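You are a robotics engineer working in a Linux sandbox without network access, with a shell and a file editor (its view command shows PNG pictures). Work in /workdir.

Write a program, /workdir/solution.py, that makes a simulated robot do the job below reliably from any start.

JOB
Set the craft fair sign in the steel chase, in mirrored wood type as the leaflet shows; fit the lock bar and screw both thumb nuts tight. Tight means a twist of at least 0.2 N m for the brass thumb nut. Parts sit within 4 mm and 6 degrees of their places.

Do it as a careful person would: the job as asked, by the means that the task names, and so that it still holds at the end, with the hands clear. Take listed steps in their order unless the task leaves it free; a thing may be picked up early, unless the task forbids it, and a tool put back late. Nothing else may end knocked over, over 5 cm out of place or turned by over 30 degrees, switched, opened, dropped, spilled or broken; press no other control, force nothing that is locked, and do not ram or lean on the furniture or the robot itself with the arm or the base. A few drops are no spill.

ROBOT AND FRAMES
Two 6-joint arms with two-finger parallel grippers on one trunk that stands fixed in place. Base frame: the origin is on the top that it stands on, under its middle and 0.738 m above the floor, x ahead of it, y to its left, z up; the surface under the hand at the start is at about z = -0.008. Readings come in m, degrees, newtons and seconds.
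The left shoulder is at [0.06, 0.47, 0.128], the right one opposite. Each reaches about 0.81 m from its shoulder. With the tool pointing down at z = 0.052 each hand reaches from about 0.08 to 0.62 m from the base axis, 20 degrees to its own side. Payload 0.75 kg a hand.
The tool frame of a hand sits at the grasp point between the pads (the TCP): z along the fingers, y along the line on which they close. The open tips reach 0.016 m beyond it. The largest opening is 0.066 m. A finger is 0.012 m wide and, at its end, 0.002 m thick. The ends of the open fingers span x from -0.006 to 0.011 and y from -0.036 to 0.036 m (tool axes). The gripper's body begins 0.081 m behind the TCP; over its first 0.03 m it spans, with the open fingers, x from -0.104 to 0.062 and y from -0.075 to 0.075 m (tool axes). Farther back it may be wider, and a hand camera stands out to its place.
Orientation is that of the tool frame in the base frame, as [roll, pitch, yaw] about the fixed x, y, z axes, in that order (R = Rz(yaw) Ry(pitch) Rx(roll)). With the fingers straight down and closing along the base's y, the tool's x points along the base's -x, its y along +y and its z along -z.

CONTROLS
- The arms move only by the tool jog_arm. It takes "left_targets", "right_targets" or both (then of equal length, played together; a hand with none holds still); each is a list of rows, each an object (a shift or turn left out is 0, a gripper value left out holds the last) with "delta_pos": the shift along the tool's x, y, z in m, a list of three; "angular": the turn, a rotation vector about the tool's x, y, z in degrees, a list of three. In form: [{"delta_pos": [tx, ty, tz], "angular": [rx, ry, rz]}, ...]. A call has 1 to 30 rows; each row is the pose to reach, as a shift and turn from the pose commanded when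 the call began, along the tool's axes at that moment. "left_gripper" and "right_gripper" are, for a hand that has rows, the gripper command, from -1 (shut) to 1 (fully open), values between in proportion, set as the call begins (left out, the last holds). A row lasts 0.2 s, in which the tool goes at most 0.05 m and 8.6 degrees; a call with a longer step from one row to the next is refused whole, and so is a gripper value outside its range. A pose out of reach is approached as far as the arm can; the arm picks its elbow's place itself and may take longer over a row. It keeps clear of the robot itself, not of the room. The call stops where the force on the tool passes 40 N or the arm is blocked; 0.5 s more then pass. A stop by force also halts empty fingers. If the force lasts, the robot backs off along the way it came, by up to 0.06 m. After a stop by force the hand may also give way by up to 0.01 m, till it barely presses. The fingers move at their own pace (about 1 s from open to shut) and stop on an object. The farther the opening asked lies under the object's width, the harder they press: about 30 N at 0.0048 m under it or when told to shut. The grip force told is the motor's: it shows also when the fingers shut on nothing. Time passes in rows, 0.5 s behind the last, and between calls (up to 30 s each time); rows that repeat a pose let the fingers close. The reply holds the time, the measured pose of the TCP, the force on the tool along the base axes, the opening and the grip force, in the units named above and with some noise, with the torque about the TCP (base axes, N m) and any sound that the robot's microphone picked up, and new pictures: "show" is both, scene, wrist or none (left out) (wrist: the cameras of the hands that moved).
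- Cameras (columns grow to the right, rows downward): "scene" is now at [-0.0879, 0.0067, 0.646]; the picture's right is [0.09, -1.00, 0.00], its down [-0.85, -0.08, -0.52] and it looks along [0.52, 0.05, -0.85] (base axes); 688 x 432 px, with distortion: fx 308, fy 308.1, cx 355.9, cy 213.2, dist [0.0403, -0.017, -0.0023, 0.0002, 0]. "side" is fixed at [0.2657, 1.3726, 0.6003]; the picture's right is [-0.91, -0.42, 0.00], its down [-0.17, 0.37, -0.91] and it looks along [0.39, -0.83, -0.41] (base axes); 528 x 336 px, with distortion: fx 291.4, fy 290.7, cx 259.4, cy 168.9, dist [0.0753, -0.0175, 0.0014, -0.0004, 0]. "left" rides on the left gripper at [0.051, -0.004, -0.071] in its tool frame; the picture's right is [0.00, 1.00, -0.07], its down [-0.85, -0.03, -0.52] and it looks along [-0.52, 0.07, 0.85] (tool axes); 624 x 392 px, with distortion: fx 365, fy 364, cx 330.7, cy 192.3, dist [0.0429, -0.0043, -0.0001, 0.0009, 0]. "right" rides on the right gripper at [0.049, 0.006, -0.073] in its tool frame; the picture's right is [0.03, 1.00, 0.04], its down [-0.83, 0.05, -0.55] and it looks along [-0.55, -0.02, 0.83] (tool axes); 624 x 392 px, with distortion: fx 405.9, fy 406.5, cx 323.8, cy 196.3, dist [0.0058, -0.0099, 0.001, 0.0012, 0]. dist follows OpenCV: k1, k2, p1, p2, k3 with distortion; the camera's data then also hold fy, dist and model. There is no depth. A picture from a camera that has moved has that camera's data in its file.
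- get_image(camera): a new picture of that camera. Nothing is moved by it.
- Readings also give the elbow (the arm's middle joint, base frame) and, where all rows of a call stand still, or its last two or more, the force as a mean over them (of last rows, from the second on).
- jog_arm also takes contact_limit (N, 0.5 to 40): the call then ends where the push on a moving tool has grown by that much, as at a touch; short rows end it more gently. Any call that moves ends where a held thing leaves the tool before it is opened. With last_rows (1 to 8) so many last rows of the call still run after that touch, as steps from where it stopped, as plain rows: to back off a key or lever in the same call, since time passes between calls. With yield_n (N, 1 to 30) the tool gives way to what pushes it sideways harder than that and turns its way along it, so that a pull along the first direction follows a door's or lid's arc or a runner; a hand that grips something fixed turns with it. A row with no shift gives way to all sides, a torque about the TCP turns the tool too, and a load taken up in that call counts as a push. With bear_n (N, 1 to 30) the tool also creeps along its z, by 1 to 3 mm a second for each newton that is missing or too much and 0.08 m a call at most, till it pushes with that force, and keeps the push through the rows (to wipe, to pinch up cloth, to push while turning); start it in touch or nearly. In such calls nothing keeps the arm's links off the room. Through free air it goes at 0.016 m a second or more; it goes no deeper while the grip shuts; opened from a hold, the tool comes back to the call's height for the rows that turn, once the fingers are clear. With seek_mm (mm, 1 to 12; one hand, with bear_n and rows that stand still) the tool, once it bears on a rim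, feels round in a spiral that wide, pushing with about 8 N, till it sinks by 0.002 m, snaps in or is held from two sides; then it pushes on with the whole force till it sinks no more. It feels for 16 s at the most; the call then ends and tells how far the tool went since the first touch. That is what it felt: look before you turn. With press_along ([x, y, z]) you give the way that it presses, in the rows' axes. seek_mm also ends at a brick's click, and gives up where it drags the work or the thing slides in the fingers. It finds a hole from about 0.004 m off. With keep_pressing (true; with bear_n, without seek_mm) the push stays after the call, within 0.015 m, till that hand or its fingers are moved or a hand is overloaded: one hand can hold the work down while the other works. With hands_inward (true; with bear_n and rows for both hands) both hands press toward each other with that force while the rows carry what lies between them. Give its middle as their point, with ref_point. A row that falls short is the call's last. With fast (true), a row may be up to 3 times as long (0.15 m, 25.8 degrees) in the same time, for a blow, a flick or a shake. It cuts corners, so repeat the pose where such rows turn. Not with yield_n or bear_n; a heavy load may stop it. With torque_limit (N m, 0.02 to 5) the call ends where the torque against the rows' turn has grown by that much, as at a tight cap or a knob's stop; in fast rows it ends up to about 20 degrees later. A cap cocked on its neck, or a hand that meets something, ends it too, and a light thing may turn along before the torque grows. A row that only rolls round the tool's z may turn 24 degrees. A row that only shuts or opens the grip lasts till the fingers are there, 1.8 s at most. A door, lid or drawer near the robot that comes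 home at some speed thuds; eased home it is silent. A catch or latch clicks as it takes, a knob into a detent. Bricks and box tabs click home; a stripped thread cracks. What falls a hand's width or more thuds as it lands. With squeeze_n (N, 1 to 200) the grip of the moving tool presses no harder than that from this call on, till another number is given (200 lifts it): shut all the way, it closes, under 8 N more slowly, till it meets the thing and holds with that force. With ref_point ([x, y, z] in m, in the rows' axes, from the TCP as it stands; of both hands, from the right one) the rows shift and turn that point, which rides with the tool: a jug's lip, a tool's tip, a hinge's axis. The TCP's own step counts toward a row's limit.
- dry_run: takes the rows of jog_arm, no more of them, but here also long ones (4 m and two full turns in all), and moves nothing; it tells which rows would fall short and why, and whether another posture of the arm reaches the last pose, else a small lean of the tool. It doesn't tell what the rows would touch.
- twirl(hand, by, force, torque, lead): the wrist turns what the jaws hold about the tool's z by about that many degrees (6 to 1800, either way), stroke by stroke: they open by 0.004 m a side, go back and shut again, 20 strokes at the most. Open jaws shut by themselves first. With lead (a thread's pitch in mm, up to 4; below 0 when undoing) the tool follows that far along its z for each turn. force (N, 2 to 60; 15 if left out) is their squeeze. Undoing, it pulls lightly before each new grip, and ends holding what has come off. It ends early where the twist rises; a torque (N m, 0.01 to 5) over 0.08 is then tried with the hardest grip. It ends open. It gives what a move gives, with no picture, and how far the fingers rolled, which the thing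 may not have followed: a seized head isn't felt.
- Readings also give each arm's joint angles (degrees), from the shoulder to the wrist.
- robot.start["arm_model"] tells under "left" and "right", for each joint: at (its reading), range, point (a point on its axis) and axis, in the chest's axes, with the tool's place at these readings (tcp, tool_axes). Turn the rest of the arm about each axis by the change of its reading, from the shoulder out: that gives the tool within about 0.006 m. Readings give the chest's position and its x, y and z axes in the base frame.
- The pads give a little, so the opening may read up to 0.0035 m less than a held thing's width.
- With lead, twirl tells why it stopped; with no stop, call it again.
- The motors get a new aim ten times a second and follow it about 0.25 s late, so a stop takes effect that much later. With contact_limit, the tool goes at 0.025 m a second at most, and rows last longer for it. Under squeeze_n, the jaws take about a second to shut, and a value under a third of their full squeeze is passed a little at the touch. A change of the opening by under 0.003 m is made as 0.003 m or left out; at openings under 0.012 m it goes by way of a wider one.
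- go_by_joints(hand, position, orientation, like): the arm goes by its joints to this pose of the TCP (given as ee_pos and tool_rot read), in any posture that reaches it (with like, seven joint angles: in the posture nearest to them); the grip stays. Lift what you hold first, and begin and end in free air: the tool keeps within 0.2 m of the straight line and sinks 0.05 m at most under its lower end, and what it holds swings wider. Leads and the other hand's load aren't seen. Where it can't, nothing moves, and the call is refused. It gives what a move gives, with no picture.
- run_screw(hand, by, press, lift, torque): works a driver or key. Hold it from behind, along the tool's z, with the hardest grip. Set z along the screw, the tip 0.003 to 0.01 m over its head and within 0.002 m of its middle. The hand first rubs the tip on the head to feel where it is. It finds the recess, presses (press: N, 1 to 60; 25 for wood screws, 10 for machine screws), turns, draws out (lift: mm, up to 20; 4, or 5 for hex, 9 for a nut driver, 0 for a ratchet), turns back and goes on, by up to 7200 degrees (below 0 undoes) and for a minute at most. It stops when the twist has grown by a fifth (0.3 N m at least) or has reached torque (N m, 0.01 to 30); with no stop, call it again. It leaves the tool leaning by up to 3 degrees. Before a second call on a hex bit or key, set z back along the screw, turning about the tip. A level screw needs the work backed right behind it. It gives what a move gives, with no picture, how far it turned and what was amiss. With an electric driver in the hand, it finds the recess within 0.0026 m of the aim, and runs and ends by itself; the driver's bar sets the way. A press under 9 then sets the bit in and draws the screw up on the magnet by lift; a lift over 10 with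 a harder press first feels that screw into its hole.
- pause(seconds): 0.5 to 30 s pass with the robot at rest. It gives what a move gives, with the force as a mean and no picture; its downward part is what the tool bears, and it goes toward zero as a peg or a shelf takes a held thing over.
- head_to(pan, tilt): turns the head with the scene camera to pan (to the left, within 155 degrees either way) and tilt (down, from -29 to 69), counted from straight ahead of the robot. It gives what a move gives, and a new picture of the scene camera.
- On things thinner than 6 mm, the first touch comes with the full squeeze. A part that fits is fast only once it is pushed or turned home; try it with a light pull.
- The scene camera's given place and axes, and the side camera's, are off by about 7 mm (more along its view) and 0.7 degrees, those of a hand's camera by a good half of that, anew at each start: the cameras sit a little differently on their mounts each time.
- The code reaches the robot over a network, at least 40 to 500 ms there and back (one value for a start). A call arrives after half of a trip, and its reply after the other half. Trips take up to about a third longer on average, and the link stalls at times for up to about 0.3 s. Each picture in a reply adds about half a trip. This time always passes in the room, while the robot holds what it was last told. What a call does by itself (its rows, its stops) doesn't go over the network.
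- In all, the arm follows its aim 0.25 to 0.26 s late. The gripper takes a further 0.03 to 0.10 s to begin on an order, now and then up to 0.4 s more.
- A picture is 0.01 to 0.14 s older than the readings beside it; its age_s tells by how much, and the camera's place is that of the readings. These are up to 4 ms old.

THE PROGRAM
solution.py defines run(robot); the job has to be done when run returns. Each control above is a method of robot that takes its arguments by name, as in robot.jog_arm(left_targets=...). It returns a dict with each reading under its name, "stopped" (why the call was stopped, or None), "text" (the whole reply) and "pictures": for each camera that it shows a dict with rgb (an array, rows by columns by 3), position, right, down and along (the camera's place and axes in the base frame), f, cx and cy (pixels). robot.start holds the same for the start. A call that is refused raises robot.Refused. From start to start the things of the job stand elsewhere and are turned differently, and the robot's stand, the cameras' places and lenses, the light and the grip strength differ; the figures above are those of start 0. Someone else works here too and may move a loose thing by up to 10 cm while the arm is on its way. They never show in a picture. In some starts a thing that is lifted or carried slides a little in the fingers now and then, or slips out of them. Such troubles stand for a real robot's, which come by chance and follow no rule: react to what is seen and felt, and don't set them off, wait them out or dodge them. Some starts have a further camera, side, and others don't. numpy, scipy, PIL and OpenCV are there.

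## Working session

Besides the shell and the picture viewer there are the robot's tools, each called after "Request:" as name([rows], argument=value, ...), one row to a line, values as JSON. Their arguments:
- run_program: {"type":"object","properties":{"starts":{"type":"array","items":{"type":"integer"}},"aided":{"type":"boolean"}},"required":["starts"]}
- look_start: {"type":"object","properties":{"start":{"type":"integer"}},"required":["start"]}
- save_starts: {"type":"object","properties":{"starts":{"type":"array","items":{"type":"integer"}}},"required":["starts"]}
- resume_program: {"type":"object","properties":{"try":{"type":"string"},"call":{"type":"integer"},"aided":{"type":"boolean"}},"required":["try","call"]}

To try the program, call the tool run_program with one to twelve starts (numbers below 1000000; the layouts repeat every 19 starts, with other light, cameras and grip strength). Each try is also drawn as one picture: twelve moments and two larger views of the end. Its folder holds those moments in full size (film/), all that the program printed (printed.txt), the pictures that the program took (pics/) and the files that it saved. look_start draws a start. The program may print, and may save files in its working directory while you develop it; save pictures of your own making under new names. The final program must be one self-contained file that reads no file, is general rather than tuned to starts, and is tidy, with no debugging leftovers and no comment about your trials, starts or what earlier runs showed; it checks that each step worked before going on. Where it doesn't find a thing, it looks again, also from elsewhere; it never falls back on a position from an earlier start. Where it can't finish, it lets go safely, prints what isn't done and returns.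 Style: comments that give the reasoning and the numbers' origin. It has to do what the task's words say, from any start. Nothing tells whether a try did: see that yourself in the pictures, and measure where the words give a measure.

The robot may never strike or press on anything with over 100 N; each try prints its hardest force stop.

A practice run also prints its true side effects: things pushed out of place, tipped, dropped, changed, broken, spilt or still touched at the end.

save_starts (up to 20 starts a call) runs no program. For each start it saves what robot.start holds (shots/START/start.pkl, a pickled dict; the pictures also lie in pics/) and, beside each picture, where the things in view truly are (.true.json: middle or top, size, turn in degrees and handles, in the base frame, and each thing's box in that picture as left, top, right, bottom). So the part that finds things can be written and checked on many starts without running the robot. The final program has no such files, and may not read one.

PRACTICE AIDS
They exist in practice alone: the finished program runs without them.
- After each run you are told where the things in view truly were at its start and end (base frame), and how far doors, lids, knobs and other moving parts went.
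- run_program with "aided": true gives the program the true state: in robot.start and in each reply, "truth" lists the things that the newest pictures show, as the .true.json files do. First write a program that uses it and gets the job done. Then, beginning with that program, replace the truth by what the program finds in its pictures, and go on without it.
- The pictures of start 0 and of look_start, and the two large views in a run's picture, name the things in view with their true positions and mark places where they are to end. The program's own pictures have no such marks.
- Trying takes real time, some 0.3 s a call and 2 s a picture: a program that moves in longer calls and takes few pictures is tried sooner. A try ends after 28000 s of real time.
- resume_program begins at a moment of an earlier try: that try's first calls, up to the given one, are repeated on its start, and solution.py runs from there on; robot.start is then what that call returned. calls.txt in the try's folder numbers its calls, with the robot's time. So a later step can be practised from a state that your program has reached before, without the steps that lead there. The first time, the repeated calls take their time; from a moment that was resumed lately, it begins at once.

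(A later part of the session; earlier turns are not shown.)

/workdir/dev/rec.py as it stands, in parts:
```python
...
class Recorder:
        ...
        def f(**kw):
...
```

Request:
run_program(starts=[57001,57002,57003,57004,57005,57006,57007,57008,57009,57010,57011,57012])

```text
start 57001: the program ran to its end; ended at 1584 s after 620 calls; force stops 0; side effects: none; picture: runs/044_start57001/film.png
truly, at the start (base frame, m): steel type chase middle [0.307, 0.083, 0.018], turned -91.0 degrees; letter r block middle [0.375, -0.123, 0.014], turned -23.0 degrees; letter i block middle [0.199, 0.376, 0.014], turned 68.0 degrees; letter a block middle [0.196, -0.189, 0.014], turned 30.0 degrees; letter f block middle [0.353, 0.392, 0.014], turned 100.0 degrees; flower block middle [0.422, -0.247, 0.014], turned -135.0 degrees; letter t block middle [0.318, 0.327, 0.014], turned 100.0 degrees; letter f block middle [0.366, -0.201, 0.014], turned 6.0 degrees; letter a block middle [0.127, 0.273, 0.002], turned -29.0 degrees; letter r block middle [0.299, 0.371, 0.014], turned 75.0 degrees; letter c block middle [0.297, -0.323, 0.014], turned -74.0 degrees; lock bar middle [0.21, 0.091, 0.008], turned 92.0 degrees; brass thumb nut middle [0.46, 0.127, 0.01], turned 13.0 degrees; brass thumb nut middle [0.387, 0.131, 0.01], turned 48.0 degrees; purple t-shirt middle [0.318, -0.481, 0.023], its own corners (two of the hem, then the upper outer ends) [[0.23, -0.489, -0.008], [0.305, -0.476, -0.008], [0.363, -0.581, -0.008], [0.26, -0.406, -0.008]], the middle of its top edge [0.405, -0.508, -0.007], 21% lying open; blue work board middle [0.351, 0.082, -0.003], turned -91.0 degrees
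truly, at the end (base frame, m): steel type chase middle [0.307, 0.083, 0.018], turned -91.0 degrees; letter r block middle [0.31, 0.001, 0.023], turned -91.0 degrees; letter i block middle [0.312, 0.17, 0.023], turned -91.0 degrees; letter a block middle [0.31, 0.029, 0.023], turned -91.0 degrees; letter f block middle [0.311, 0.126, 0.023], turned -91.0 degrees; flower block middle [0.311, 0.1, 0.023], turned -91.0 degrees; letter t block middle [0.311, 0.074, 0.023], turned -91.0 degrees; letter f block middle [0.311, 0.053, 0.023], turned -91.0 degrees; letter a block middle [0.312, 0.15, 0.023], turned -91.0 degrees; letter r block middle [0.313, 0.19, 0.023], turned -91.0 degrees; letter c block middle [0.309, -0.024, 0.023], turned -91.0 degrees; lock bar middle [0.283, 0.083, 0.018], turned 89.0 degrees; brass thumb nut middle [0.281, -0.076, 0.031], turned -80.0 degrees; brass thumb nut middle [0.286, 0.242, 0.031], turned -125.0 degrees; purple t-shirt middle [0.318, -0.481, 0.023], its own corners (two of the hem, then the upper outer ends) [[0.23, -0.489, -0.008], [0.305, -0.476, -0.008], [0.363, -0.581, -0.008], [0.26, -0.406, -0.008]], the middle of its top edge [0.405, -0.508, -0.007], 21% lying open; blue work board middle [0.351, 0.082, -0.003], turned -91.0 degrees
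The sign is set, the lock bar is on and both thumb nuts are tight.

start 57002: the program ran to its end; ended at 1442 s after 580 calls; force stops 0; side effects: none; picture: runs/044_start57002/film.png
truly, at the start (base frame, m): steel type chase middle [0.316, 0.048, 0.027], turned -86.0 degrees; letter r block middle [0.223, 0.291, 0.022], turned -33.0 degrees; letter i block middle [0.175, 0.337, 0.017], turned -91.0 degrees; letter a block middle [0.276, -0.209, 0.022], turned -179.0 degrees; letter f block middle [0.275, 0.284, 0.022], turned 58.0 degrees; flower block middle [0.303, -0.314, 0.022], turned 146.0 degrees; letter t block middle [0.354, 0.435, 0.022], turned 56.0 degrees; letter f block middle [0.41, -0.268, 0.022], turned -6.0 degrees; letter a block middle [0.392, -0.207, 0.022], turned 164.0 degrees; letter r block middle [0.166, -0.031, 0.01], turned 174.0 degrees; letter c block middle [0.275, 0.408, 0.022], turned -108.0 degrees; lock bar middle [0.22, 0.055, 0.017], turned -91.0 degrees; brass thumb nut middle [0.43, -0.002, 0.019], turned 78.0 degrees; brass thumb nut middle [0.443, 0.034, 0.019], turned -40.0 degrees; blue work board middle [0.355, 0.062, 0.005], turned -90.0 degrees; typesetting leaflet middle [0.667, 0.029, 0.132], turned -90.0 degrees
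truly, at the end (base frame, m): steel type chase middle [0.316, 0.049, 0.027], turned -86.0 degrees; letter r block middle [0.312, 0.159, 0.032], turned -86.0 degrees; letter i block middle [0.314, 0.139, 0.032], turned 94.0 degrees; letter a block middle [0.315, 0.118, 0.032], turned -86.0 degrees; letter f block middle [0.317, 0.093, 0.032], turned -86.0 degrees; flower block middle [0.319, 0.067, 0.032], turned -86.0 degrees; letter t block middle [0.32, 0.04, 0.032], turned -86.0 degrees; letter f block middle [0.322, 0.018, 0.032], turned -86.0 degrees; letter a block middle [0.324, -0.007, 0.032], turned -86.0 degrees; letter r block middle [0.326, -0.034, 0.032], turned -86.0 degrees; letter c block middle [0.328, -0.061, 0.032], turned -86.0 degrees; lock bar middle [0.291, 0.047, 0.027], turned -86.0 degrees; brass thumb nut middle [0.303, -0.117, 0.04], turned -16.0 degrees; brass thumb nut middle [0.28, 0.211, 0.04], turned 165.0 degrees; purple t-shirt middle [0.343, -0.482, 0.032], its own corners (two of the hem, then the upper outer ends) [[0.256, -0.492, 0.001], [0.33, -0.477, 0.001], [0.391, -0.58, 0.0], [0.283, -0.408, 0.0]], the middle of its top edge [0.431, -0.506, 0.001], 21% lying open; blue work board middle [0.356, 0.062, 0.005], turned -90.0 degrees
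The sign is set, the lock bar is on and both thumb nuts are tight.

start 57003: the program ran to its end; ended at 1301 s after 537 calls; force stops 0; side effects: none; picture: runs/044_start57003/film.png
truly, at the start (base frame, m): steel type chase middle [0.295, 0.097, 0.026], turned -90.0 degrees; letter r block middle [0.205, 0.397, 0.021], turned 74.0 degrees; letter i block middle [0.223, 0.443, 0.021], turned -157.0 degrees; letter a block middle [0.331, -0.151, 0.021], turned -171.0 degrees; letter f block middle [0.455, 0.318, 0.021], turned -165.0 degrees; flower block middle [0.332, -0.33, 0.021], turned -66.0 degrees; letter t block middle [0.271, -0.299, 0.021], turned 109.0 degrees; letter f block middle [0.193, 0.299, 0.021], turned -128.0 degrees; letter a block middle [0.318, 0.496, 0.021], turned -80.0 degrees; letter r block middle [0.268, -0.176, 0.021], turned -91.0 degrees; letter c block middle [0.318, -0.254, 0.021], turned 1.0 degrees; lock bar middle [0.2, 0.038, 0.016], turned 90.0 degrees; brass thumb nut middle [0.456, 0.171, 0.018], turned -130.0 degrees; brass thumb nut middle [0.476, 0.007, 0.018], turned 148.0 degrees; blue work board middle [0.339, 0.096, 0.004], turned -90.0 degrees; typesetting leaflet middle [0.652, 0.115, 0.131], turned -93.0 degrees
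truly, at the end (base frame, m): steel type chase middle [0.295, 0.096, 0.026], turned -90.0 degrees; letter r block middle [0.3, 0.206, 0.031], turned -90.0 degrees; letter i block middle [0.3, 0.186, 0.031], turned -90.0 degrees; letter a block middle [0.3, 0.165, 0.031], turned -90.0 degrees; letter f block middle [0.299, 0.066, 0.031], turned -90.0 degrees; flower block middle [0.299, 0.115, 0.031], turned 90.0 degrees; letter t block middle [0.299, 0.088, 0.031], turned -90.0 degrees; letter f block middle [0.3, 0.141, 0.031], turned -90.0 degrees; letter a block middle [0.299, 0.041, 0.031], turned -90.0 degrees; letter r block middle [0.298, 0.014, 0.031], turned -90.0 degrees; letter c block middle [0.298, -0.012, 0.031], turned -90.0 degrees; lock bar middle [0.271, 0.097, 0.025], turned 90.0 degrees; brass thumb nut middle [0.272, 0.26, 0.039], turned -75.0 degrees; brass thumb nut middle [0.269, -0.067, 0.039], turned -15.0 degrees; purple t-shirt middle [0.308, -0.468, 0.031], its own corners (two of the hem, then the upper outer ends) [[0.221, -0.476, 0.0], [0.295, -0.462, 0.0], [0.354, -0.567, -0.001], [0.25, -0.392, -0.001]], the middle of its top edge [0.396, -0.494, 0.0], 21% lying open; blue work board middle [0.339, 0.096, 0.004], turned -90.0 degrees
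The sign is set, the lock bar is on and both thumb nuts are tight.

start 57004: the program ran to its end; ended at 1395 s after 532 calls; force stops 0; side effects: none; picture: runs/044_start57004/film.png
truly, at the start (base frame, m): steel type chase middle [0.317, 0.069, 0.018], turned -91.0 degrees; letter r block middle [0.304, 0.354, 0.014], turned -48.0 degrees; letter i block middle [0.23, 0.475, 0.014], turned -144.0 degrees; letter a block middle [0.302, -0.167, 0.014], turned -71.0 degrees; letter f block middle [0.397, 0.376, 0.014], turned -174.0 degrees; flower block middle [0.399, -0.156, 0.014], turned -19.0 degrees; letter t block middle [0.236, 0.283, 0.014], turned -80.0 degrees; letter f block middle [0.28, -0.258, 0.014], turned 0.0 degrees; letter a block middle [0.297, 0.47, 0.014], turned -75.0 degrees; letter r block middle [0.377, -0.255, 0.014], turned 78.0 degrees; letter c block middle [0.325, -0.322, 0.014], turned 92.0 degrees; lock bar middle [0.218, -0.019, 0.008], turned -91.0 degrees; brass thumb nut middle [0.501, 0.189, 0.01], turned 70.0 degrees; brass thumb nut middle [0.46, 0.021, 0.01], turned 100.0 degrees; blue work board middle [0.361, 0.068, -0.003], turned -91.0 degrees; typesetting leaflet middle [0.66, 0.023, 0.123], turned -92.0 degrees
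truly, at the end (base frame, m): steel type chase middle [0.317, 0.069, 0.018], turned -91.0 degrees; letter r block middle [0.323, 0.179, 0.023], turned -91.0 degrees; letter i block middle [0.323, 0.159, 0.023], turned -91.0 degrees; letter a block middle [0.322, 0.138, 0.023], turned -91.0 degrees; letter f block middle [0.322, 0.113, 0.023], turned -91.0 degrees; flower block middle [0.321, 0.087, 0.023], turned -91.0 degrees; letter t block middle [0.321, 0.06, 0.023], turned -91.0 degrees; letter f block middle [0.32, 0.038, 0.023], turned -91.0 degrees; letter a block middle [0.32, 0.014, 0.023], turned -91.0 degrees; letter r block middle [0.32, -0.014, 0.023], turned -91.0 degrees; letter c block middle [0.319, -0.04, 0.023], turned -91.0 degrees; lock bar middle [0.293, 0.069, 0.018], turned -91.0 degrees; brass thumb nut middle [0.296, 0.233, 0.031], turned 149.0 degrees; brass thumb nut middle [0.289, -0.094, 0.031], turned -10.0 degrees; purple t-shirt middle [0.324, -0.496, 0.023], its own corners (two of the hem, then the upper outer ends) [[0.237, -0.502, -0.008], [0.311, -0.49, -0.008], [0.369, -0.595, -0.008], [0.266, -0.419, -0.008]], the middle of its top edge [0.411, -0.523, -0.008], 21% lying open; blue work board middle [0.361, 0.068, -0.003], turned -91.0 degrees
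The sign is set, the lock bar is on and both thumb nuts are tight.

start 57005: the program ran to its end; ended at 1429 s after 636 calls; force stops 0; side effects: none; picture: runs/044_start57005/film.png
truly, at the start (base frame, m): steel type chase middle [0.323, 0.083, 0.027], turned 86.0 degrees; letter r block middle [0.397, -0.177, 0.022], turned 127.0 degrees; letter i block middle [0.317, 0.313, 0.022], turned -90.0 degrees; letter a block middle [0.236, -0.125, 0.022], turned -151.0 degrees; letter f block middle [0.39, 0.424, 0.022], turned -37.0 degrees; flower block middle [0.213, -0.238, 0.022], turned 177.0 degrees; letter t block middle [0.26, 0.478, 0.022], turned 13.0 degrees; letter f block middle [0.319, -0.325, 0.022], turned -58.0 degrees; letter a block middle [0.395, -0.282, 0.022], turned 8.0 degrees; letter r block middle [0.359, 0.499, 0.022], turned -109.0 degrees; letter c block middle [0.199, 0.306, 0.01], turned -150.0 degrees; lock bar middle [0.246, 0.106, 0.017], turned 88.0 degrees; brass thumb nut middle [0.433, -0.08, 0.019], turned 168.0 degrees; brass thumb nut middle [0.453, 0.129, 0.019], turned -14.0 degrees; purple t-shirt middle [0.324, -0.474, 0.031], its own corners (two of the hem, then the upper outer ends) [[0.236, -0.479, 0.0], [0.311, -0.469, 0.0], [0.366, -0.575, 0.0], [0.268, -0.397, 0.0]], the middle of its top edge [0.41, -0.504, 0.0], 21% lying open; blue work board middle [0.381, 0.1, 0.005], turned -93.0 degrees
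truly, at the end (base frame, m): steel type chase middle [0.322, 0.083, 0.027], turned 86.0 degrees; letter r block middle [0.31, -0.031, 0.032], turned 86.0 degrees; letter i block middle [0.313, -0.01, 0.032], turned -94.0 degrees; letter a block middle [0.314, 0.012, 0.032], turned 86.0 degrees; letter f block middle [0.321, 0.117, 0.032], turned 86.0 degrees; flower block middle [0.317, 0.066, 0.032], turned -94.0 degrees; letter t block middle [0.319, 0.094, 0.032], turned 86.0 degrees; letter f block middle [0.315, 0.038, 0.032], turned 86.0 degrees; letter a block middle [0.322, 0.143, 0.032], turned 86.0 degrees; letter r block middle [0.325, 0.171, 0.032], turned 86.0 degrees; letter c block middle [0.326, 0.198, 0.032], turned 86.0 degrees; lock bar middle [0.348, 0.08, 0.026], turned 86.0 degrees; brass thumb nut middle [0.336, -0.089, 0.04], turned 37.0 degrees; brass thumb nut middle [0.36, 0.251, 0.04], turned -48.0 degrees; purple t-shirt middle [0.324, -0.474, 0.031], its own corners (two of the hem, then the upper outer ends) [[0.236, -0.479, 0.0], [0.311, -0.469, 0.0], [0.366, -0.575, 0.0], [0.268, -0.397, 0.0]], the middle of its top edge [0.41, -0.504, 0.0], 21% lying open; blue work board middle [0.381, 0.1, 0.005], turned -93.0 degrees
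The sign is set, the lock bar is on and both thumb nuts are tight.

start 57006: the program ran to its end; ended at 1581 s after 648 calls; force stops 0; side effects: none; picture: runs/044_start57006/film.png
truly, at the start (base frame, m): steel type chase middle [0.329, 0.096, 0.027], turned -93.0 degrees; letter r block middle [0.295, -0.231, 0.022], turned 12.0 degrees; letter i block middle [0.197, 0.501, 0.022], turned 80.0 degrees; letter a block middle [0.241, -0.319, 0.022], turned 53.0 degrees; letter f block middle [0.361, 0.499, 0.022], turned -91.0 degrees; flower block middle [0.348, -0.228, 0.022], turned 149.0 degrees; letter t block middle [0.189, 0.306, 0.022], turned -36.0 degrees; letter f block middle [0.314, 0.468, 0.022], turned 82.0 degrees; letter a block middle [0.251, 0.412, 0.022], turned -145.0 degrees; letter r block middle [0.163, -0.202, 0.012], turned -126.0 degrees; letter c block middle [0.378, -0.295, 0.022], turned 44.0 degrees; lock bar middle [0.226, 0.097, 0.017], turned 93.0 degrees; brass thumb nut middle [0.436, -0.073, 0.019], turned -91.0 degrees; brass thumb nut middle [0.463, 0.095, 0.019], turned 165.0 degrees; blue work board middle [0.361, 0.101, 0.005], turned -88.0 degrees; typesetting leaflet middle [0.654, 0.087, 0.132], turned -91.0 degrees
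truly, at the end (base frame, m): steel type chase middle [0.329, 0.097, 0.027], turned -93.0 degrees; letter r block middle [0.339, 0.206, 0.032], turned -93.0 degrees; letter i block middle [0.338, 0.186, 0.032], turned -93.0 degrees; letter a block middle [0.329, 0.041, 0.032], turned -93.0 degrees; letter f block middle [0.331, 0.066, 0.032], turned -93.0 degrees; flower block middle [0.334, 0.115, 0.032], turned 87.0 degrees; letter t block middle [0.332, 0.087, 0.032], turned -93.0 degrees; letter f block middle [0.335, 0.141, 0.032], turned -93.0 degrees; letter a block middle [0.337, 0.165, 0.032], turned -93.0 degrees; letter r block middle [0.328, 0.013, 0.032], turned -93.0 degrees; letter c block middle [0.327, -0.012, 0.032], turned -93.0 degrees; lock bar middle [0.305, 0.098, 0.026], turned 87.0 degrees; brass thumb nut middle [0.313, 0.261, 0.039], turned -46.0 degrees; brass thumb nut middle [0.295, -0.065, 0.039], turned -107.0 degrees; purple t-shirt middle [0.352, -0.464, 0.031], its own corners (two of the hem, then the upper outer ends) [[0.265, -0.475, 0.0], [0.339, -0.459, 0.0], [0.402, -0.561, 0.0], [0.291, -0.39, 0.0]], the middle of its top edge [0.441, -0.487, 0.001], 21% lying open; blue work board middle [0.361, 0.101, 0.005], turned -88.0 degrees
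The sign is set, the lock bar is on and both thumb nuts are tight.

start 57007: the program ran to its end; ended at 1208 s after 523 calls; force stops 0; side effects: none; picture: runs/044_start57007/film.png
truly, at the start (base frame, m): steel type chase middle [0.295, 0.036, 0.022], turned -92.0 degrees; letter r block middle [0.292, -0.238, 0.017], turned -112.0 degrees; letter i block middle [0.299, 0.421, 0.017], turned 105.0 degrees; letter a block middle [0.401, -0.216, 0.017], turned -112.0 degrees; letter f block middle [0.41, 0.351, 0.017], turned -82.0 degrees; flower block middle [0.259, 0.447, 0.017], turned -69.0 degrees; letter t block middle [0.226, 0.382, 0.017], turned 46.0 degrees; letter f block middle [0.154, -0.06, 0.011], turned -91.0 degrees; letter r block middle [0.361, -0.326, 0.017], turned -106.0 degrees; letter c block middle [0.298, 0.301, 0.017], turned 88.0 degrees; lock bar middle [0.213, 0.041, 0.011], turned 92.0 degrees; brass thumb nut middle [0.416, -0.084, 0.013], turned 40.0 degrees; brass thumb nut middle [0.466, 0.125, 0.013], turned -126.0 degrees; blue work board middle [0.339, 0.035, 0.0], turned -92.0 degrees; typesetting leaflet middle [0.636, 0.023, 0.126], turned -92.0 degrees; purple t-shirt middle [0.297, -0.503, 0.026], its own corners (two of the hem, then the upper outer ends) [[0.209, -0.509, -0.005], [0.284, -0.498, -0.005], [0.34, -0.604, -0.005], [0.24, -0.426, -0.005]], the middle of its top edge [0.384, -0.532, -0.005], 21% lying open
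truly, at the end (base frame, m): steel type chase middle [0.295, 0.036, 0.022], turned -92.0 degrees; letter r block middle [0.302, 0.147, 0.026], turned -92.0 degrees; letter i block middle [0.301, 0.127, 0.026], turned 88.0 degrees; letter a block middle [0.301, 0.106, 0.026], turned -92.0 degrees; letter f block middle [0.297, 0.005, 0.026], turned -92.0 degrees; flower block middle [0.299, 0.055, 0.026], turned -92.0 degrees; letter t block middle [0.298, 0.027, 0.026], turned -92.0 degrees; letter f block middle [0.3, 0.081, 0.026], turned -92.0 degrees; letter a block middle [0.297, -0.02, 0.026], turned -92.0 degrees; letter r block middle [0.296, -0.048, 0.026], turned -92.0 degrees; letter c block middle [0.296, -0.076, 0.026], turned -92.0 degrees; lock bar middle [0.27, 0.038, 0.021], turned 88.0 degrees; brass thumb nut middle [0.265, -0.128, 0.034], turned -166.0 degrees; brass thumb nut middle [0.275, 0.203, 0.034], turned -63.0 degrees; purple t-shirt middle [0.297, -0.503, 0.026], its own corners (two of the hem, then the upper outer ends) [[0.209, -0.509, -0.005], [0.284, -0.498, -0.005], [0.34, -0.604, -0.005], [0.24, -0.426, -0.005]], the middle of its top edge [0.384, -0.532, -0.005], 21% lying open; yellow round brick middle [0.259, 0.416, -0.183], turned 88.0 degrees
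The sign is set, the lock bar is on and both thumb nuts are tight.

start 57008: the program ran to its end; ended at 1648 s after 617 calls; force stops 0; side effects: none; picture: runs/044_start57008/film.png
truly, at the start (base frame, m): steel type chase middle [0.327, 0.098, 0.024], turned -80.0 degrees; letter r block middle [0.296, -0.289, 0.019], turned 30.0 degrees; letter i block middle [0.311, 0.464, 0.019], turned 122.0 degrees; letter a block middle [0.387, -0.254, 0.019], turned -33.0 degrees; letter f block middle [0.403, 0.387, 0.019], turned 134.0 degrees; flower block middle [0.211, -0.247, 0.019], turned -52.0 degrees; letter t block middle [0.234, 0.495, 0.019], turned 80.0 degrees; letter f block middle [0.395, -0.185, 0.019], turned 74.0 degrees; letter a block middle [0.228, 0.317, 0.019], turned 59.0 degrees; letter r block middle [0.273, -0.223, 0.019], turned 30.0 degrees; letter c block middle [0.263, 0.377, 0.019], turned 28.0 degrees; lock bar middle [0.238, 0.082, 0.013], turned 94.0 degrees; brass thumb nut middle [0.402, 0.159, 0.015], turned -52.0 degrees; brass thumb nut middle [0.474, -0.062, 0.015], turned 122.0 degrees; blue work board middle [0.359, 0.092, 0.001], turned -89.0 degrees; typesetting leaflet middle [0.668, 0.067, 0.128], turned -91.0 degrees
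truly, at the end (base frame, m): steel type chase middle [0.327, 0.097, 0.024], turned -80.0 degrees; letter r block middle [0.347, 0.011, 0.029], turned -80.0 degrees; letter i block middle [0.314, 0.19, 0.029], turned 100.0 degrees; letter a block middle [0.341, 0.04, 0.029], turned -80.0 degrees; letter f block middle [0.323, 0.144, 0.029], turned -80.0 degrees; flower block middle [0.328, 0.117, 0.029], turned -80.0 degrees; letter t block middle [0.333, 0.089, 0.029], turned -80.0 degrees; letter f block middle [0.337, 0.066, 0.029], turned -80.0 degrees; letter a block middle [0.318, 0.169, 0.029], turned -80.0 degrees; letter r block middle [0.311, 0.211, 0.029], turned -80.0 degrees; letter c block middle [0.351, -0.016, 0.029], turned -80.0 degrees; lock bar middle [0.301, 0.093, 0.023], turned 100.0 degrees; brass thumb nut middle [0.271, 0.261, 0.037], turned 8.0 degrees; brass thumb nut middle [0.332, -0.075, 0.037], turned -27.0 degrees; purple t-shirt middle [0.347, -0.474, 0.028], its own corners (two of the hem, then the upper outer ends) [[0.26, -0.484, -0.003], [0.334, -0.469, -0.003], [0.396, -0.572, -0.004], [0.286, -0.4, -0.004]], the middle of its top edge [0.436, -0.498, -0.003], 21% lying open; blue work board middle [0.36, 0.092, 0.001], turned -89.0 degrees
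The sign is set, the lock bar is on and both thumb nuts are tight.

start 57009: the program ran to its end; ended at 1391 s after 585 calls; force stops 0; side effects: none; picture: runs/044_start57009/film.png
truly, at the start (base frame, m): steel type chase middle [0.312, 0.051, 0.024], turned -93.0 degrees; letter r block middle [0.373, -0.331, 0.02], turned 65.0 degrees; letter i block middle [0.267, 0.473, 0.02], turned -125.0 degrees; letter a block middle [0.193, -0.328, 0.02], turned 32.0 degrees; letter f block middle [0.347, 0.364, 0.02], turned -69.0 degrees; flower block middle [0.357, 0.46, 0.02], turned -43.0 degrees; letter t block middle [0.281, 0.333, 0.02], turned -42.0 degrees; letter f block middle [0.337, -0.237, 0.02], turned -32.0 degrees; letter a block middle [0.402, -0.265, 0.02], turned -165.0 degrees; letter r block middle [0.228, -0.172, 0.02], turned -78.0 degrees; letter c block middle [0.226, 0.384, 0.02], turned -85.0 degrees; lock bar middle [0.222, 0.081, 0.014], turned 94.0 degrees; brass thumb nut middle [0.458, 0.175, 0.016], turned -93.0 degrees; brass thumb nut middle [0.386, -0.05, 0.016], turned -139.0 degrees; blue work board middle [0.356, 0.049, 0.003], turned -93.0 degrees; typesetting leaflet middle [0.656, 0.023, 0.129], turned -92.0 degrees
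truly, at the end (base frame, m): steel type chase middle [0.311, 0.052, 0.024], turned -93.0 degrees; letter r block middle [0.311, -0.031, 0.029], turned -93.0 degrees; letter i block middle [0.32, 0.141, 0.029], turned 87.0 degrees; letter a block middle [0.313, -0.003, 0.029], turned -93.0 degrees; letter f block middle [0.317, 0.096, 0.029], turned -93.0 degrees; flower block middle [0.316, 0.07, 0.029], turned 87.0 degrees; letter t block middle [0.315, 0.043, 0.029], turned -93.0 degrees; letter f block middle [0.314, 0.021, 0.029], turned -93.0 degrees; letter a block middle [0.318, 0.12, 0.029], turned -93.0 degrees; letter r block middle [0.321, 0.161, 0.029], turned -93.0 degrees; letter c block middle [0.31, -0.056, 0.029], turned -93.0 degrees; lock bar middle [0.287, 0.054, 0.024], turned 87.0 degrees; brass thumb nut middle [0.295, 0.215, 0.037], turned -16.0 degrees; brass thumb nut middle [0.279, -0.109, 0.037], turned 114.0 degrees; purple t-shirt middle [0.302, -0.513, 0.029], its own corners (two of the hem, then the upper outer ends) [[0.215, -0.517, -0.002], [0.289, -0.507, -0.002], [0.344, -0.614, -0.002], [0.246, -0.435, -0.002]], the middle of its top edge [0.389, -0.542, -0.002], 21% lying open; yellow round brick middle [0.276, 0.407, -0.18], turned 87.0 degrees
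The sign is set, the lock bar is on and both thumb nuts are tight.

start 57010: the program ran to its end; ended at 1408 s after 625 calls; force stops 0; side effects: none; picture: runs/044_start57010/film.png
truly, at the start (base frame, m): steel type chase middle [0.324, 0.176, 0.024], turned -94.0 degrees; letter r block middle [0.352, -0.18, 0.019], turned 86.0 degrees; letter i block middle [0.215, 0.567, 0.019], turned -150.0 degrees; letter a block middle [0.399, -0.202, 0.019], turned 158.0 degrees; letter f block middle [0.329, 0.547, 0.019], turned -79.0 degrees; flower block middle [0.327, -0.284, 0.015], turned 16.0 degrees; letter t block middle [0.234, -0.255, 0.019], turned -76.0 degrees; letter f block middle [0.271, 0.425, 0.019], turned -174.0 degrees; letter a block middle [0.213, 0.495, 0.019], turned 1.0 degrees; letter r block middle [0.308, -0.09, 0.019], turned 33.0 degrees; letter c block middle [0.207, 0.43, 0.019], turned 87.0 degrees; lock bar middle [0.175, 0.155, 0.006], turned -90.0 degrees; brass thumb nut middle [0.504, 0.108, 0.015], turned -137.0 degrees; brass thumb nut middle [0.46, -0.031, 0.015], turned -68.0 degrees; blue work board middle [0.367, 0.158, 0.001], turned -90.0 degrees; purple t-shirt middle [0.341, -0.406, 0.028], its own corners (two of the hem, then the upper outer ends) [[0.254, -0.415, -0.004], [0.328, -0.401, -0.003], [0.387, -0.505, -0.004], [0.282, -0.331, -0.004]], the middle of its top edge [0.429, -0.432, -0.003], 21% lying open
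truly, at the end (base frame, m): steel type chase middle [0.325, 0.176, 0.024], turned -94.0 degrees; letter r block middle [0.323, 0.088, 0.029], turned -94.0 degrees; letter i block middle [0.336, 0.27, 0.029], turned -94.0 degrees; letter a block middle [0.325, 0.117, 0.029], turned -94.0 degrees; letter f block middle [0.327, 0.144, 0.029], turned -94.0 degrees; flower block middle [0.33, 0.195, 0.029], turned 86.0 degrees; letter t block middle [0.328, 0.167, 0.029], turned -94.0 degrees; letter f block middle [0.332, 0.222, 0.029], turned -94.0 degrees; letter a block middle [0.334, 0.248, 0.029], turned -94.0 degrees; letter r block middle [0.337, 0.291, 0.029], turned -94.0 degrees; letter c block middle [0.321, 0.06, 0.029], turned -94.0 degrees; lock bar middle [0.299, 0.178, 0.023], turned 86.0 degrees; brass thumb nut middle [0.311, 0.349, 0.037], turned -63.0 degrees; brass thumb nut middle [0.287, 0.007, 0.037], turned 179.0 degrees; purple t-shirt middle [0.341, -0.406, 0.028], its own corners (two of the hem, then the upper outer ends) [[0.254, -0.415, -0.004], [0.328, -0.401, -0.003], [0.387, -0.505, -0.004], [0.282, -0.331, -0.004]], the middle of its top edge [0.429, -0.432, -0.003], 21% lying open; blue work board middle [0.367, 0.158, 0.001], turned -90.0 degrees
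The sign is set, the lock bar is on and both thumb nuts are tight.

start 57011: the program ran to its end; ended at 1479 s after 567 calls; force stops 0; side effects: none; picture: runs/044_start57011/film.png
truly, at the start (base frame, m): steel type chase middle [0.328, 0.039, 0.023], turned -96.0 degrees; letter r block middle [0.339, -0.314, 0.018], turned 142.0 degrees; letter i block middle [0.303, 0.457, 0.018], turned 32.0 degrees; letter a block middle [0.194, -0.262, 0.018], turned -173.0 degrees; letter f block middle [0.533, 0.269, 0.018], turned 41.0 degrees; flower block middle [0.196, -0.365, 0.018], turned -106.0 degrees; letter t block middle [0.163, 0.25, 0.006], turned 21.0 degrees; letter f block middle [0.231, -0.311, 0.018], turned 19.0 degrees; letter a block middle [0.365, 0.272, 0.018], turned 30.0 degrees; letter r block middle [0.314, -0.361, 0.018], turned 7.0 degrees; letter c block middle [0.273, 0.277, 0.018], turned 170.0 degrees; lock bar middle [0.249, 0.029, 0.013], turned 83.0 degrees; brass thumb nut middle [0.481, -0.067, 0.015], turned -167.0 degrees; brass thumb nut middle [0.43, 0.073, 0.015], turned 57.0 degrees; blue work board middle [0.371, 0.035, 0.001], turned -96.0 degrees; purple t-shirt middle [0.282, -0.527, 0.028], its own corners (two of the hem, then the upper outer ends) [[0.194, -0.526, -0.003], [0.269, -0.521, -0.003], [0.317, -0.631, -0.004], [0.231, -0.446, -0.004]], the middle of its top edge [0.366, -0.563, -0.003], 21% lying open
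truly, at the end (base frame, m): steel type chase middle [0.328, 0.039, 0.023], turned -96.0 degrees; letter r block middle [0.343, 0.149, 0.028], turned -96.0 degrees; letter i block middle [0.341, 0.129, 0.028], turned 84.0 degrees; letter a block middle [0.327, -0.017, 0.028], turned -96.0 degrees; letter f block middle [0.336, 0.083, 0.028], turned -96.0 degrees; flower block middle [0.334, 0.057, 0.028], turned 84.0 degrees; letter t block middle [0.331, 0.03, 0.028], turned -96.0 degrees; letter f block middle [0.329, 0.008, 0.028], turned -96.0 degrees; letter a block middle [0.339, 0.108, 0.028], turned -96.0 degrees; letter r block middle [0.324, -0.045, 0.028], turned -96.0 degrees; letter c block middle [0.321, -0.072, 0.028], turned -96.0 degrees; lock bar middle [0.303, 0.041, 0.023], turned 84.0 degrees; brass thumb nut middle [0.287, -0.123, 0.036], turned -58.0 degrees; brass thumb nut middle [0.319, 0.206, 0.036], turned 45.0 degrees; purple t-shirt middle [0.282, -0.527, 0.028], its own corners (two of the hem, then the upper outer ends) [[0.194, -0.526, -0.003], [0.269, -0.521, -0.003], [0.317, -0.631, -0.004], [0.231, -0.446, -0.004]], the middle of its top edge [0.366, -0.563, -0.003], 21% lying open
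The sign is set, the lock bar is on and both thumb nuts are tight.

start 57012: the program ran to its end; ended at 1861 s after 703 calls; force stops 0; side effects: none; picture: runs/044_start57012/film.png
truly, at the start (base frame, m): steel type chase middle [0.321, 0.029, 0.025], turned -93.0 degrees; letter r block middle [0.384, -0.285, 0.021], turned 126.0 degrees; letter i block middle [0.292, 0.392, 0.021], turned 136.0 degrees; letter a block middle [0.146, -0.143, 0.012], turned 59.0 degrees; letter f block middle [0.363, 0.422, 0.021], turned -171.0 degrees; flower block middle [0.324, -0.239, 0.021], turned 5.0 degrees; letter t block middle [0.195, 0.321, 0.021], turned 133.0 degrees; letter f block middle [0.236, -0.276, 0.021], turned -111.0 degrees; letter a block middle [0.156, 0.257, 0.009], turned -70.0 degrees; letter r block middle [0.215, -0.319, 0.021], turned 145.0 degrees; letter c block middle [0.299, 0.297, 0.021], turned 175.0 degrees; lock bar middle [0.232, 0.047, 0.015], turned 94.0 degrees; brass thumb nut middle [0.467, -0.058, 0.017], turned 144.0 degrees; brass thumb nut middle [0.452, 0.07, 0.017], turned 51.0 degrees; blue work board middle [0.353, 0.05, 0.004], turned -92.0 degrees; typesetting leaflet middle [0.648, 0.042, 0.13], turned -91.0 degrees
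truly, at the end (base frame, m): steel type chase middle [0.321, 0.028, 0.025], turned -93.0 degrees; letter r block middle [0.33, 0.137, 0.03], turned -93.0 degrees; letter i block middle [0.329, 0.117, 0.03], turned 87.0 degrees; letter a block middle [0.322, -0.027, 0.03], turned -93.0 degrees; letter f block middle [0.327, 0.072, 0.03], turned -93.0 degrees; flower block middle [0.326, 0.046, 0.03], turned 87.0 degrees; letter t block middle [0.324, 0.019, 0.03], turned -93.0 degrees; letter f block middle [0.323, -0.002, 0.03], turned -93.0 degrees; letter a block middle [0.328, 0.097, 0.03], turned -93.0 degrees; letter r block middle [0.321, -0.054, 0.03], turned -93.0 degrees; letter c block middle [0.32, -0.082, 0.03], turned -93.0 degrees; lock bar middle [0.296, 0.029, 0.025], turned 87.0 degrees; brass thumb nut middle [0.289, -0.133, 0.038], turned 177.0 degrees; brass thumb nut middle [0.304, 0.192, 0.038], turned -31.0 degrees; purple t-shirt middle [0.308, -0.513, 0.03], its own corners (two of the hem, then the upper outer ends) [[0.221, -0.519, -0.001], [0.295, -0.508, -0.001], [0.351, -0.614, -0.001], [0.251, -0.437, -0.001]], the middle of its top edge [0.395, -0.542, 0.0], 21% lying open; blue work board middle [0.353, 0.049, 0.004], turned -92.0 degrees
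The sign is set, the lock bar is on and both thumb nuts are tight.
```

```bash
cd /workdir && cat dev/sum.sh; for d in runs/044_*; do echo "$d: $(grep -c 'GONE' $d/notes.txt) gone, $(grep -c 'MISSED' $d/notes.txt) missed, $(grep -c 'PUT AWAY' $d/notes.txt) putaway, $(grep -c 'STUCK' $d/notes.txt) stuck, $(grep -c 'left the tool' $d/notes.txt) slips, $(grep -c 'REFUSED' $d/notes.txt) refused"; done; cat dev/pulls.py; df -h /workdir | tail -1
```

```text
#!/bin/bash
# sum.sh run...: the notable lines of runs
for r in "$@"; do for d in /workdir/runs/$r; do echo "== $(basename $d) $(cat $d/printed.txt | cut -c1-60) | pecks $(grep -ac 'on stud' $d/notes.txt) search $(grep -ac 'search' $d/notes.txt) moves $(grep -ac ' move ' $d/notes.txt) strokes $(grep -ac 'stroke' $d/notes.txt) | $(awk '/twist/{printf "%s ",$3} /move thumb/{printf "/ "}' $d/notes.txt)"
grep -aE "GONE|PUT|MISS|  >|STUCK|WAY|SLIP|REFUSED|None|False \[ ?0\.|CHASE|Error" $d/notes.txt | grep -av "torque grew" | cut -c1-${W:-130} | head -${N:-12}; done; done
runs/044_start57001: 0 gone, 0 missed, 0 putaway, 0 stuck, 0 slips, 0 refused
runs/044_start57002: 1 gone, 1 missed, 0 putaway, 0 stuck, 0 slips, 0 refused
runs/044_start57003: 0 gone, 0 missed, 0 putaway, 0 stuck, 0 slips, 0 refused
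runs/044_start57004: 0 gone, 0 missed, 0 putaway, 0 stuck, 0 slips, 0 refused
runs/044_start57005: 0 gone, 0 missed, 0 putaway, 0 stuck, 0 slips, 0 refused
runs/044_start57006: 1 gone, 0 missed, 0 putaway, 0 stuck, 0 slips, 0 refused
runs/044_start57007: 0 gone, 0 missed, 0 putaway, 0 stuck, 0 slips, 0 refused
runs/044_start57008: 0 gone, 0 missed, 0 putaway, 0 stuck, 0 slips, 0 refused
runs/044_start57009: 0 gone, 0 missed, 0 putaway, 0 stuck, 0 slips, 0 refused
runs/044_start57010: 0 gone, 0 missed, 0 putaway, 0 stuck, 0 slips, 0 refused
runs/044_start57011: 0 gone, 0 missed, 0 putaway, 0 stuck, 0 slips, 0 refused
runs/044_start57012: 0 gone, 1 missed, 0 putaway, 0 stuck, 0 slips, 0 refused
import sys,glob,re
for d in sorted(sum((glob.glob('/workdir/runs/'+a) for a in sys.argv[1:]),[])):
    print('==',d.split('/')[-1]);line='';on=False
    for l in open(d+'/notes.txt',errors='ignore'):
        w=l.split()
        if len(w)<2: continue
        if 'torque grew' in l: on=True;line+=' STOP'
        elif w[1]=='stroke' and not line.endswith('STOP') and on: line+=' stroke'
        elif w[1]=='nut' and on: line+='\n   '+l[l.rindex('['):].strip()
        elif w[1]=='twist': line+=' %s/%s'%(w[2].replace('0.','.'),w[-1][1:-1]);dr=l[l.index('['):l.index(']')+1]
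        elif w[1]=='whole' and on: print(line,dr);line='';on=False
        elif w[1]=='shut': F=w[-1]
        elif w[1]=='>' : print(l[:200].strip())
    print(' F',F)
/dev/vda        252G   17G   65G  20% /
```

```bash
cd /workdir && cat > dev/peaks.py <<'E'
# the greatest twist of each pull, per nut
import sys,glob
for d in sorted(sum((glob.glob('/workdir/runs/'+a) for a in sys.argv[1:]),[])):
    out='';cur=[];F=0
    for l in open(d+'/notes.txt',errors='ignore'):
        w=l.split()
        if len(w)<2: continue
        if w[1]=='twist': cur.append(float(w[2]));continue
        if cur: out+=' %.2f(%d)'%(max(cur),len(cur));cur=[]
        if w[1]=='whole' and out and out[-1]!='|': out+=' |'
        if w[1]=='shut': F=w[-1]
    print(d.split('start')[-1],F,out.replace('0.','.'))
E
python3 dev/peaks.py '044_*' '041_*' '040_*'; grep -B4 -A4 "MISSED" runs/044_start57002/notes.txt runs/044_start57012/notes.txt | cut -c10-170
```

```text
38000 27.9  .43(14) | .48(11) |
47001 33.5  .43(9) | .44(6) |
47003 33.1  .41(14) .43(11) | .30(14) .42(8) |
47005 33.1  .42(8) | .43(7) |
47008 26.9  .39(8) .39(6) .44(6) | .40(7) .35(8) .38(6) .44(6) |
47009 29.0  .45(13) | .32(10) .35(7) .36(7) .34(6) |
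47011 31.4  .39(15) .43(6) | .40(12) .42(5) |
47013 29.2  .43(2) | .42(7) |
47014 32.2  .43(8) | .47(5) |
47016 23.4  .40(13) .33(7) .38(5) .38(6) | .37(6) .43(4) |
47017 30.7  .45(10) | .42(9) |
47018 29.4  .34(14) .38(7) .35(4) .36(6) | .43(10) |
211001 22.1  .35(10) .35(6) .35(6) .37(6) |
211002 32.9  .48(9) | .41(11) .47(4) |
211003 33.3  .27(11) .40(10) .45(3) | .42(12) |
211004 25.8  .42(3) | .43(8) |
211005 30.4  .40(7) .37(7) .39(6) .41(6) | .45(6) |
211006 29.8  .39(13) .39(7) .38(4) .36(9) | .31(11) .31(7) .34(6) .39(7) |
211007 33.2  .42(6) | .36(13) .40(8) .45(4) |
211008 23.6  .38(12) .32(6) .40(7) .41(6) | .31(7) .34(5) .40(6) .37(6) |
211009 28.1  .35(10) .43(5) | .46(7) |
211010 26.1  .36(5) .41(8) .39(6) .38(7) | .37(15) .42(3) |
211011 32.9  .43(14) | .45(12) |
211012 25.9  .44(11) | .39(13) .37(8) .37(6) .37(6) |
57001 32.6  .35(7) .45(7) | .40(14) .41(8) .45(2) |
57002 33.1  .44(5) | .43(5) |
57003 33.3  .36(15) .47(4) | .45(6) |
57004 32.4  .44(13) | .42(3) |
57005 26.2  .27(6) .33(7) .40(8) .44(5) | .46(9) |
57006 32.9  .36(15) .44(8) | .43(3) |
57007 32.6  .44(8) | .43(8) |
57008 33.4  .42(11) | .40(9) .46(4) |
57009 33.4  .45(8) | .42(9) |
57010 33.6  .45(5) | .24(6) .41(7) .44(5) |
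57011 33.2  .42(11) | .43(8) |
57012 24.7  .40(7) .34(7) .36(6) .32(6) | .37(9) .37(7) .36(6) .41(7) |
start57002/notes.txt-428 inspected [-0.14 -0.11  0.    0.07] [-0.15 -0.23  0.    0.07] [-0.26 -0.4   0.    0.11] [-0.32 -0.67  0.    0.17] [-0.5  -0.55 -0.    0.
start57002/notes.txt-428 move thumb nut [ 75. -64.   8.] 0 left False [-125.  -74.    0.] tilt 13 13
start57002/notes.txt-432   down [-1.99  1.35 -3.48]
start57002/notes.txt-434   shut -23.5 [ 1.04 -0.6  -3.23] 25.7
start57002/notes.txt:434   MISSED
start57002/notes.txt-436 move thumb nut [ 75. -64.   8.] 0 left False [-125.  -74.    0.] tilt 13 13
start57002/notes.txt-438   GONE
start57002/notes.txt-440 search [ 74. -58.   0.]
start57002/notes.txt-440 move thumb nut [120. -29.   8.] 0 left False [-125.  -74.    0.] tilt 13 13

start57012/notes.txt-207   off 6 [-0.14 -0.33 -0.    0.12] [ 0.01 -0.5  -0.    0.11] [ 0.03 -0.82  0.    0.14]
start57012/notes.txt-213 move letter A [-200. -200.    2.] 90 right False [-108. -237.    3.] tilt 38 39
start57012/notes.txt-217   down [-0.74 -0.83 -1.2 ]
start57012/notes.txt-219   shut -34.0 [-0.42  0.68 -0.74] 19.1
start57012/notes.txt:219   MISSED
start57012/notes.txt-227   unread [-209. -137.    2.] [0.99 0.14 0.  ] 0.69 -0.02 3
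start57012/notes.txt-227   unread [-212. -137.    2.] [-0.99 -0.14 -0.  ] 0.69 -0.10 3
start57012/notes.txt-233   unread [-209. -137.    2.] [ 0.99  0.14 -0.  ] 0.69 -0.02 3
start57012/notes.txt-233   unread [-212. -138.    2.] [-0.99 -0.14 -0.  ] 0.69 0.03 3
```

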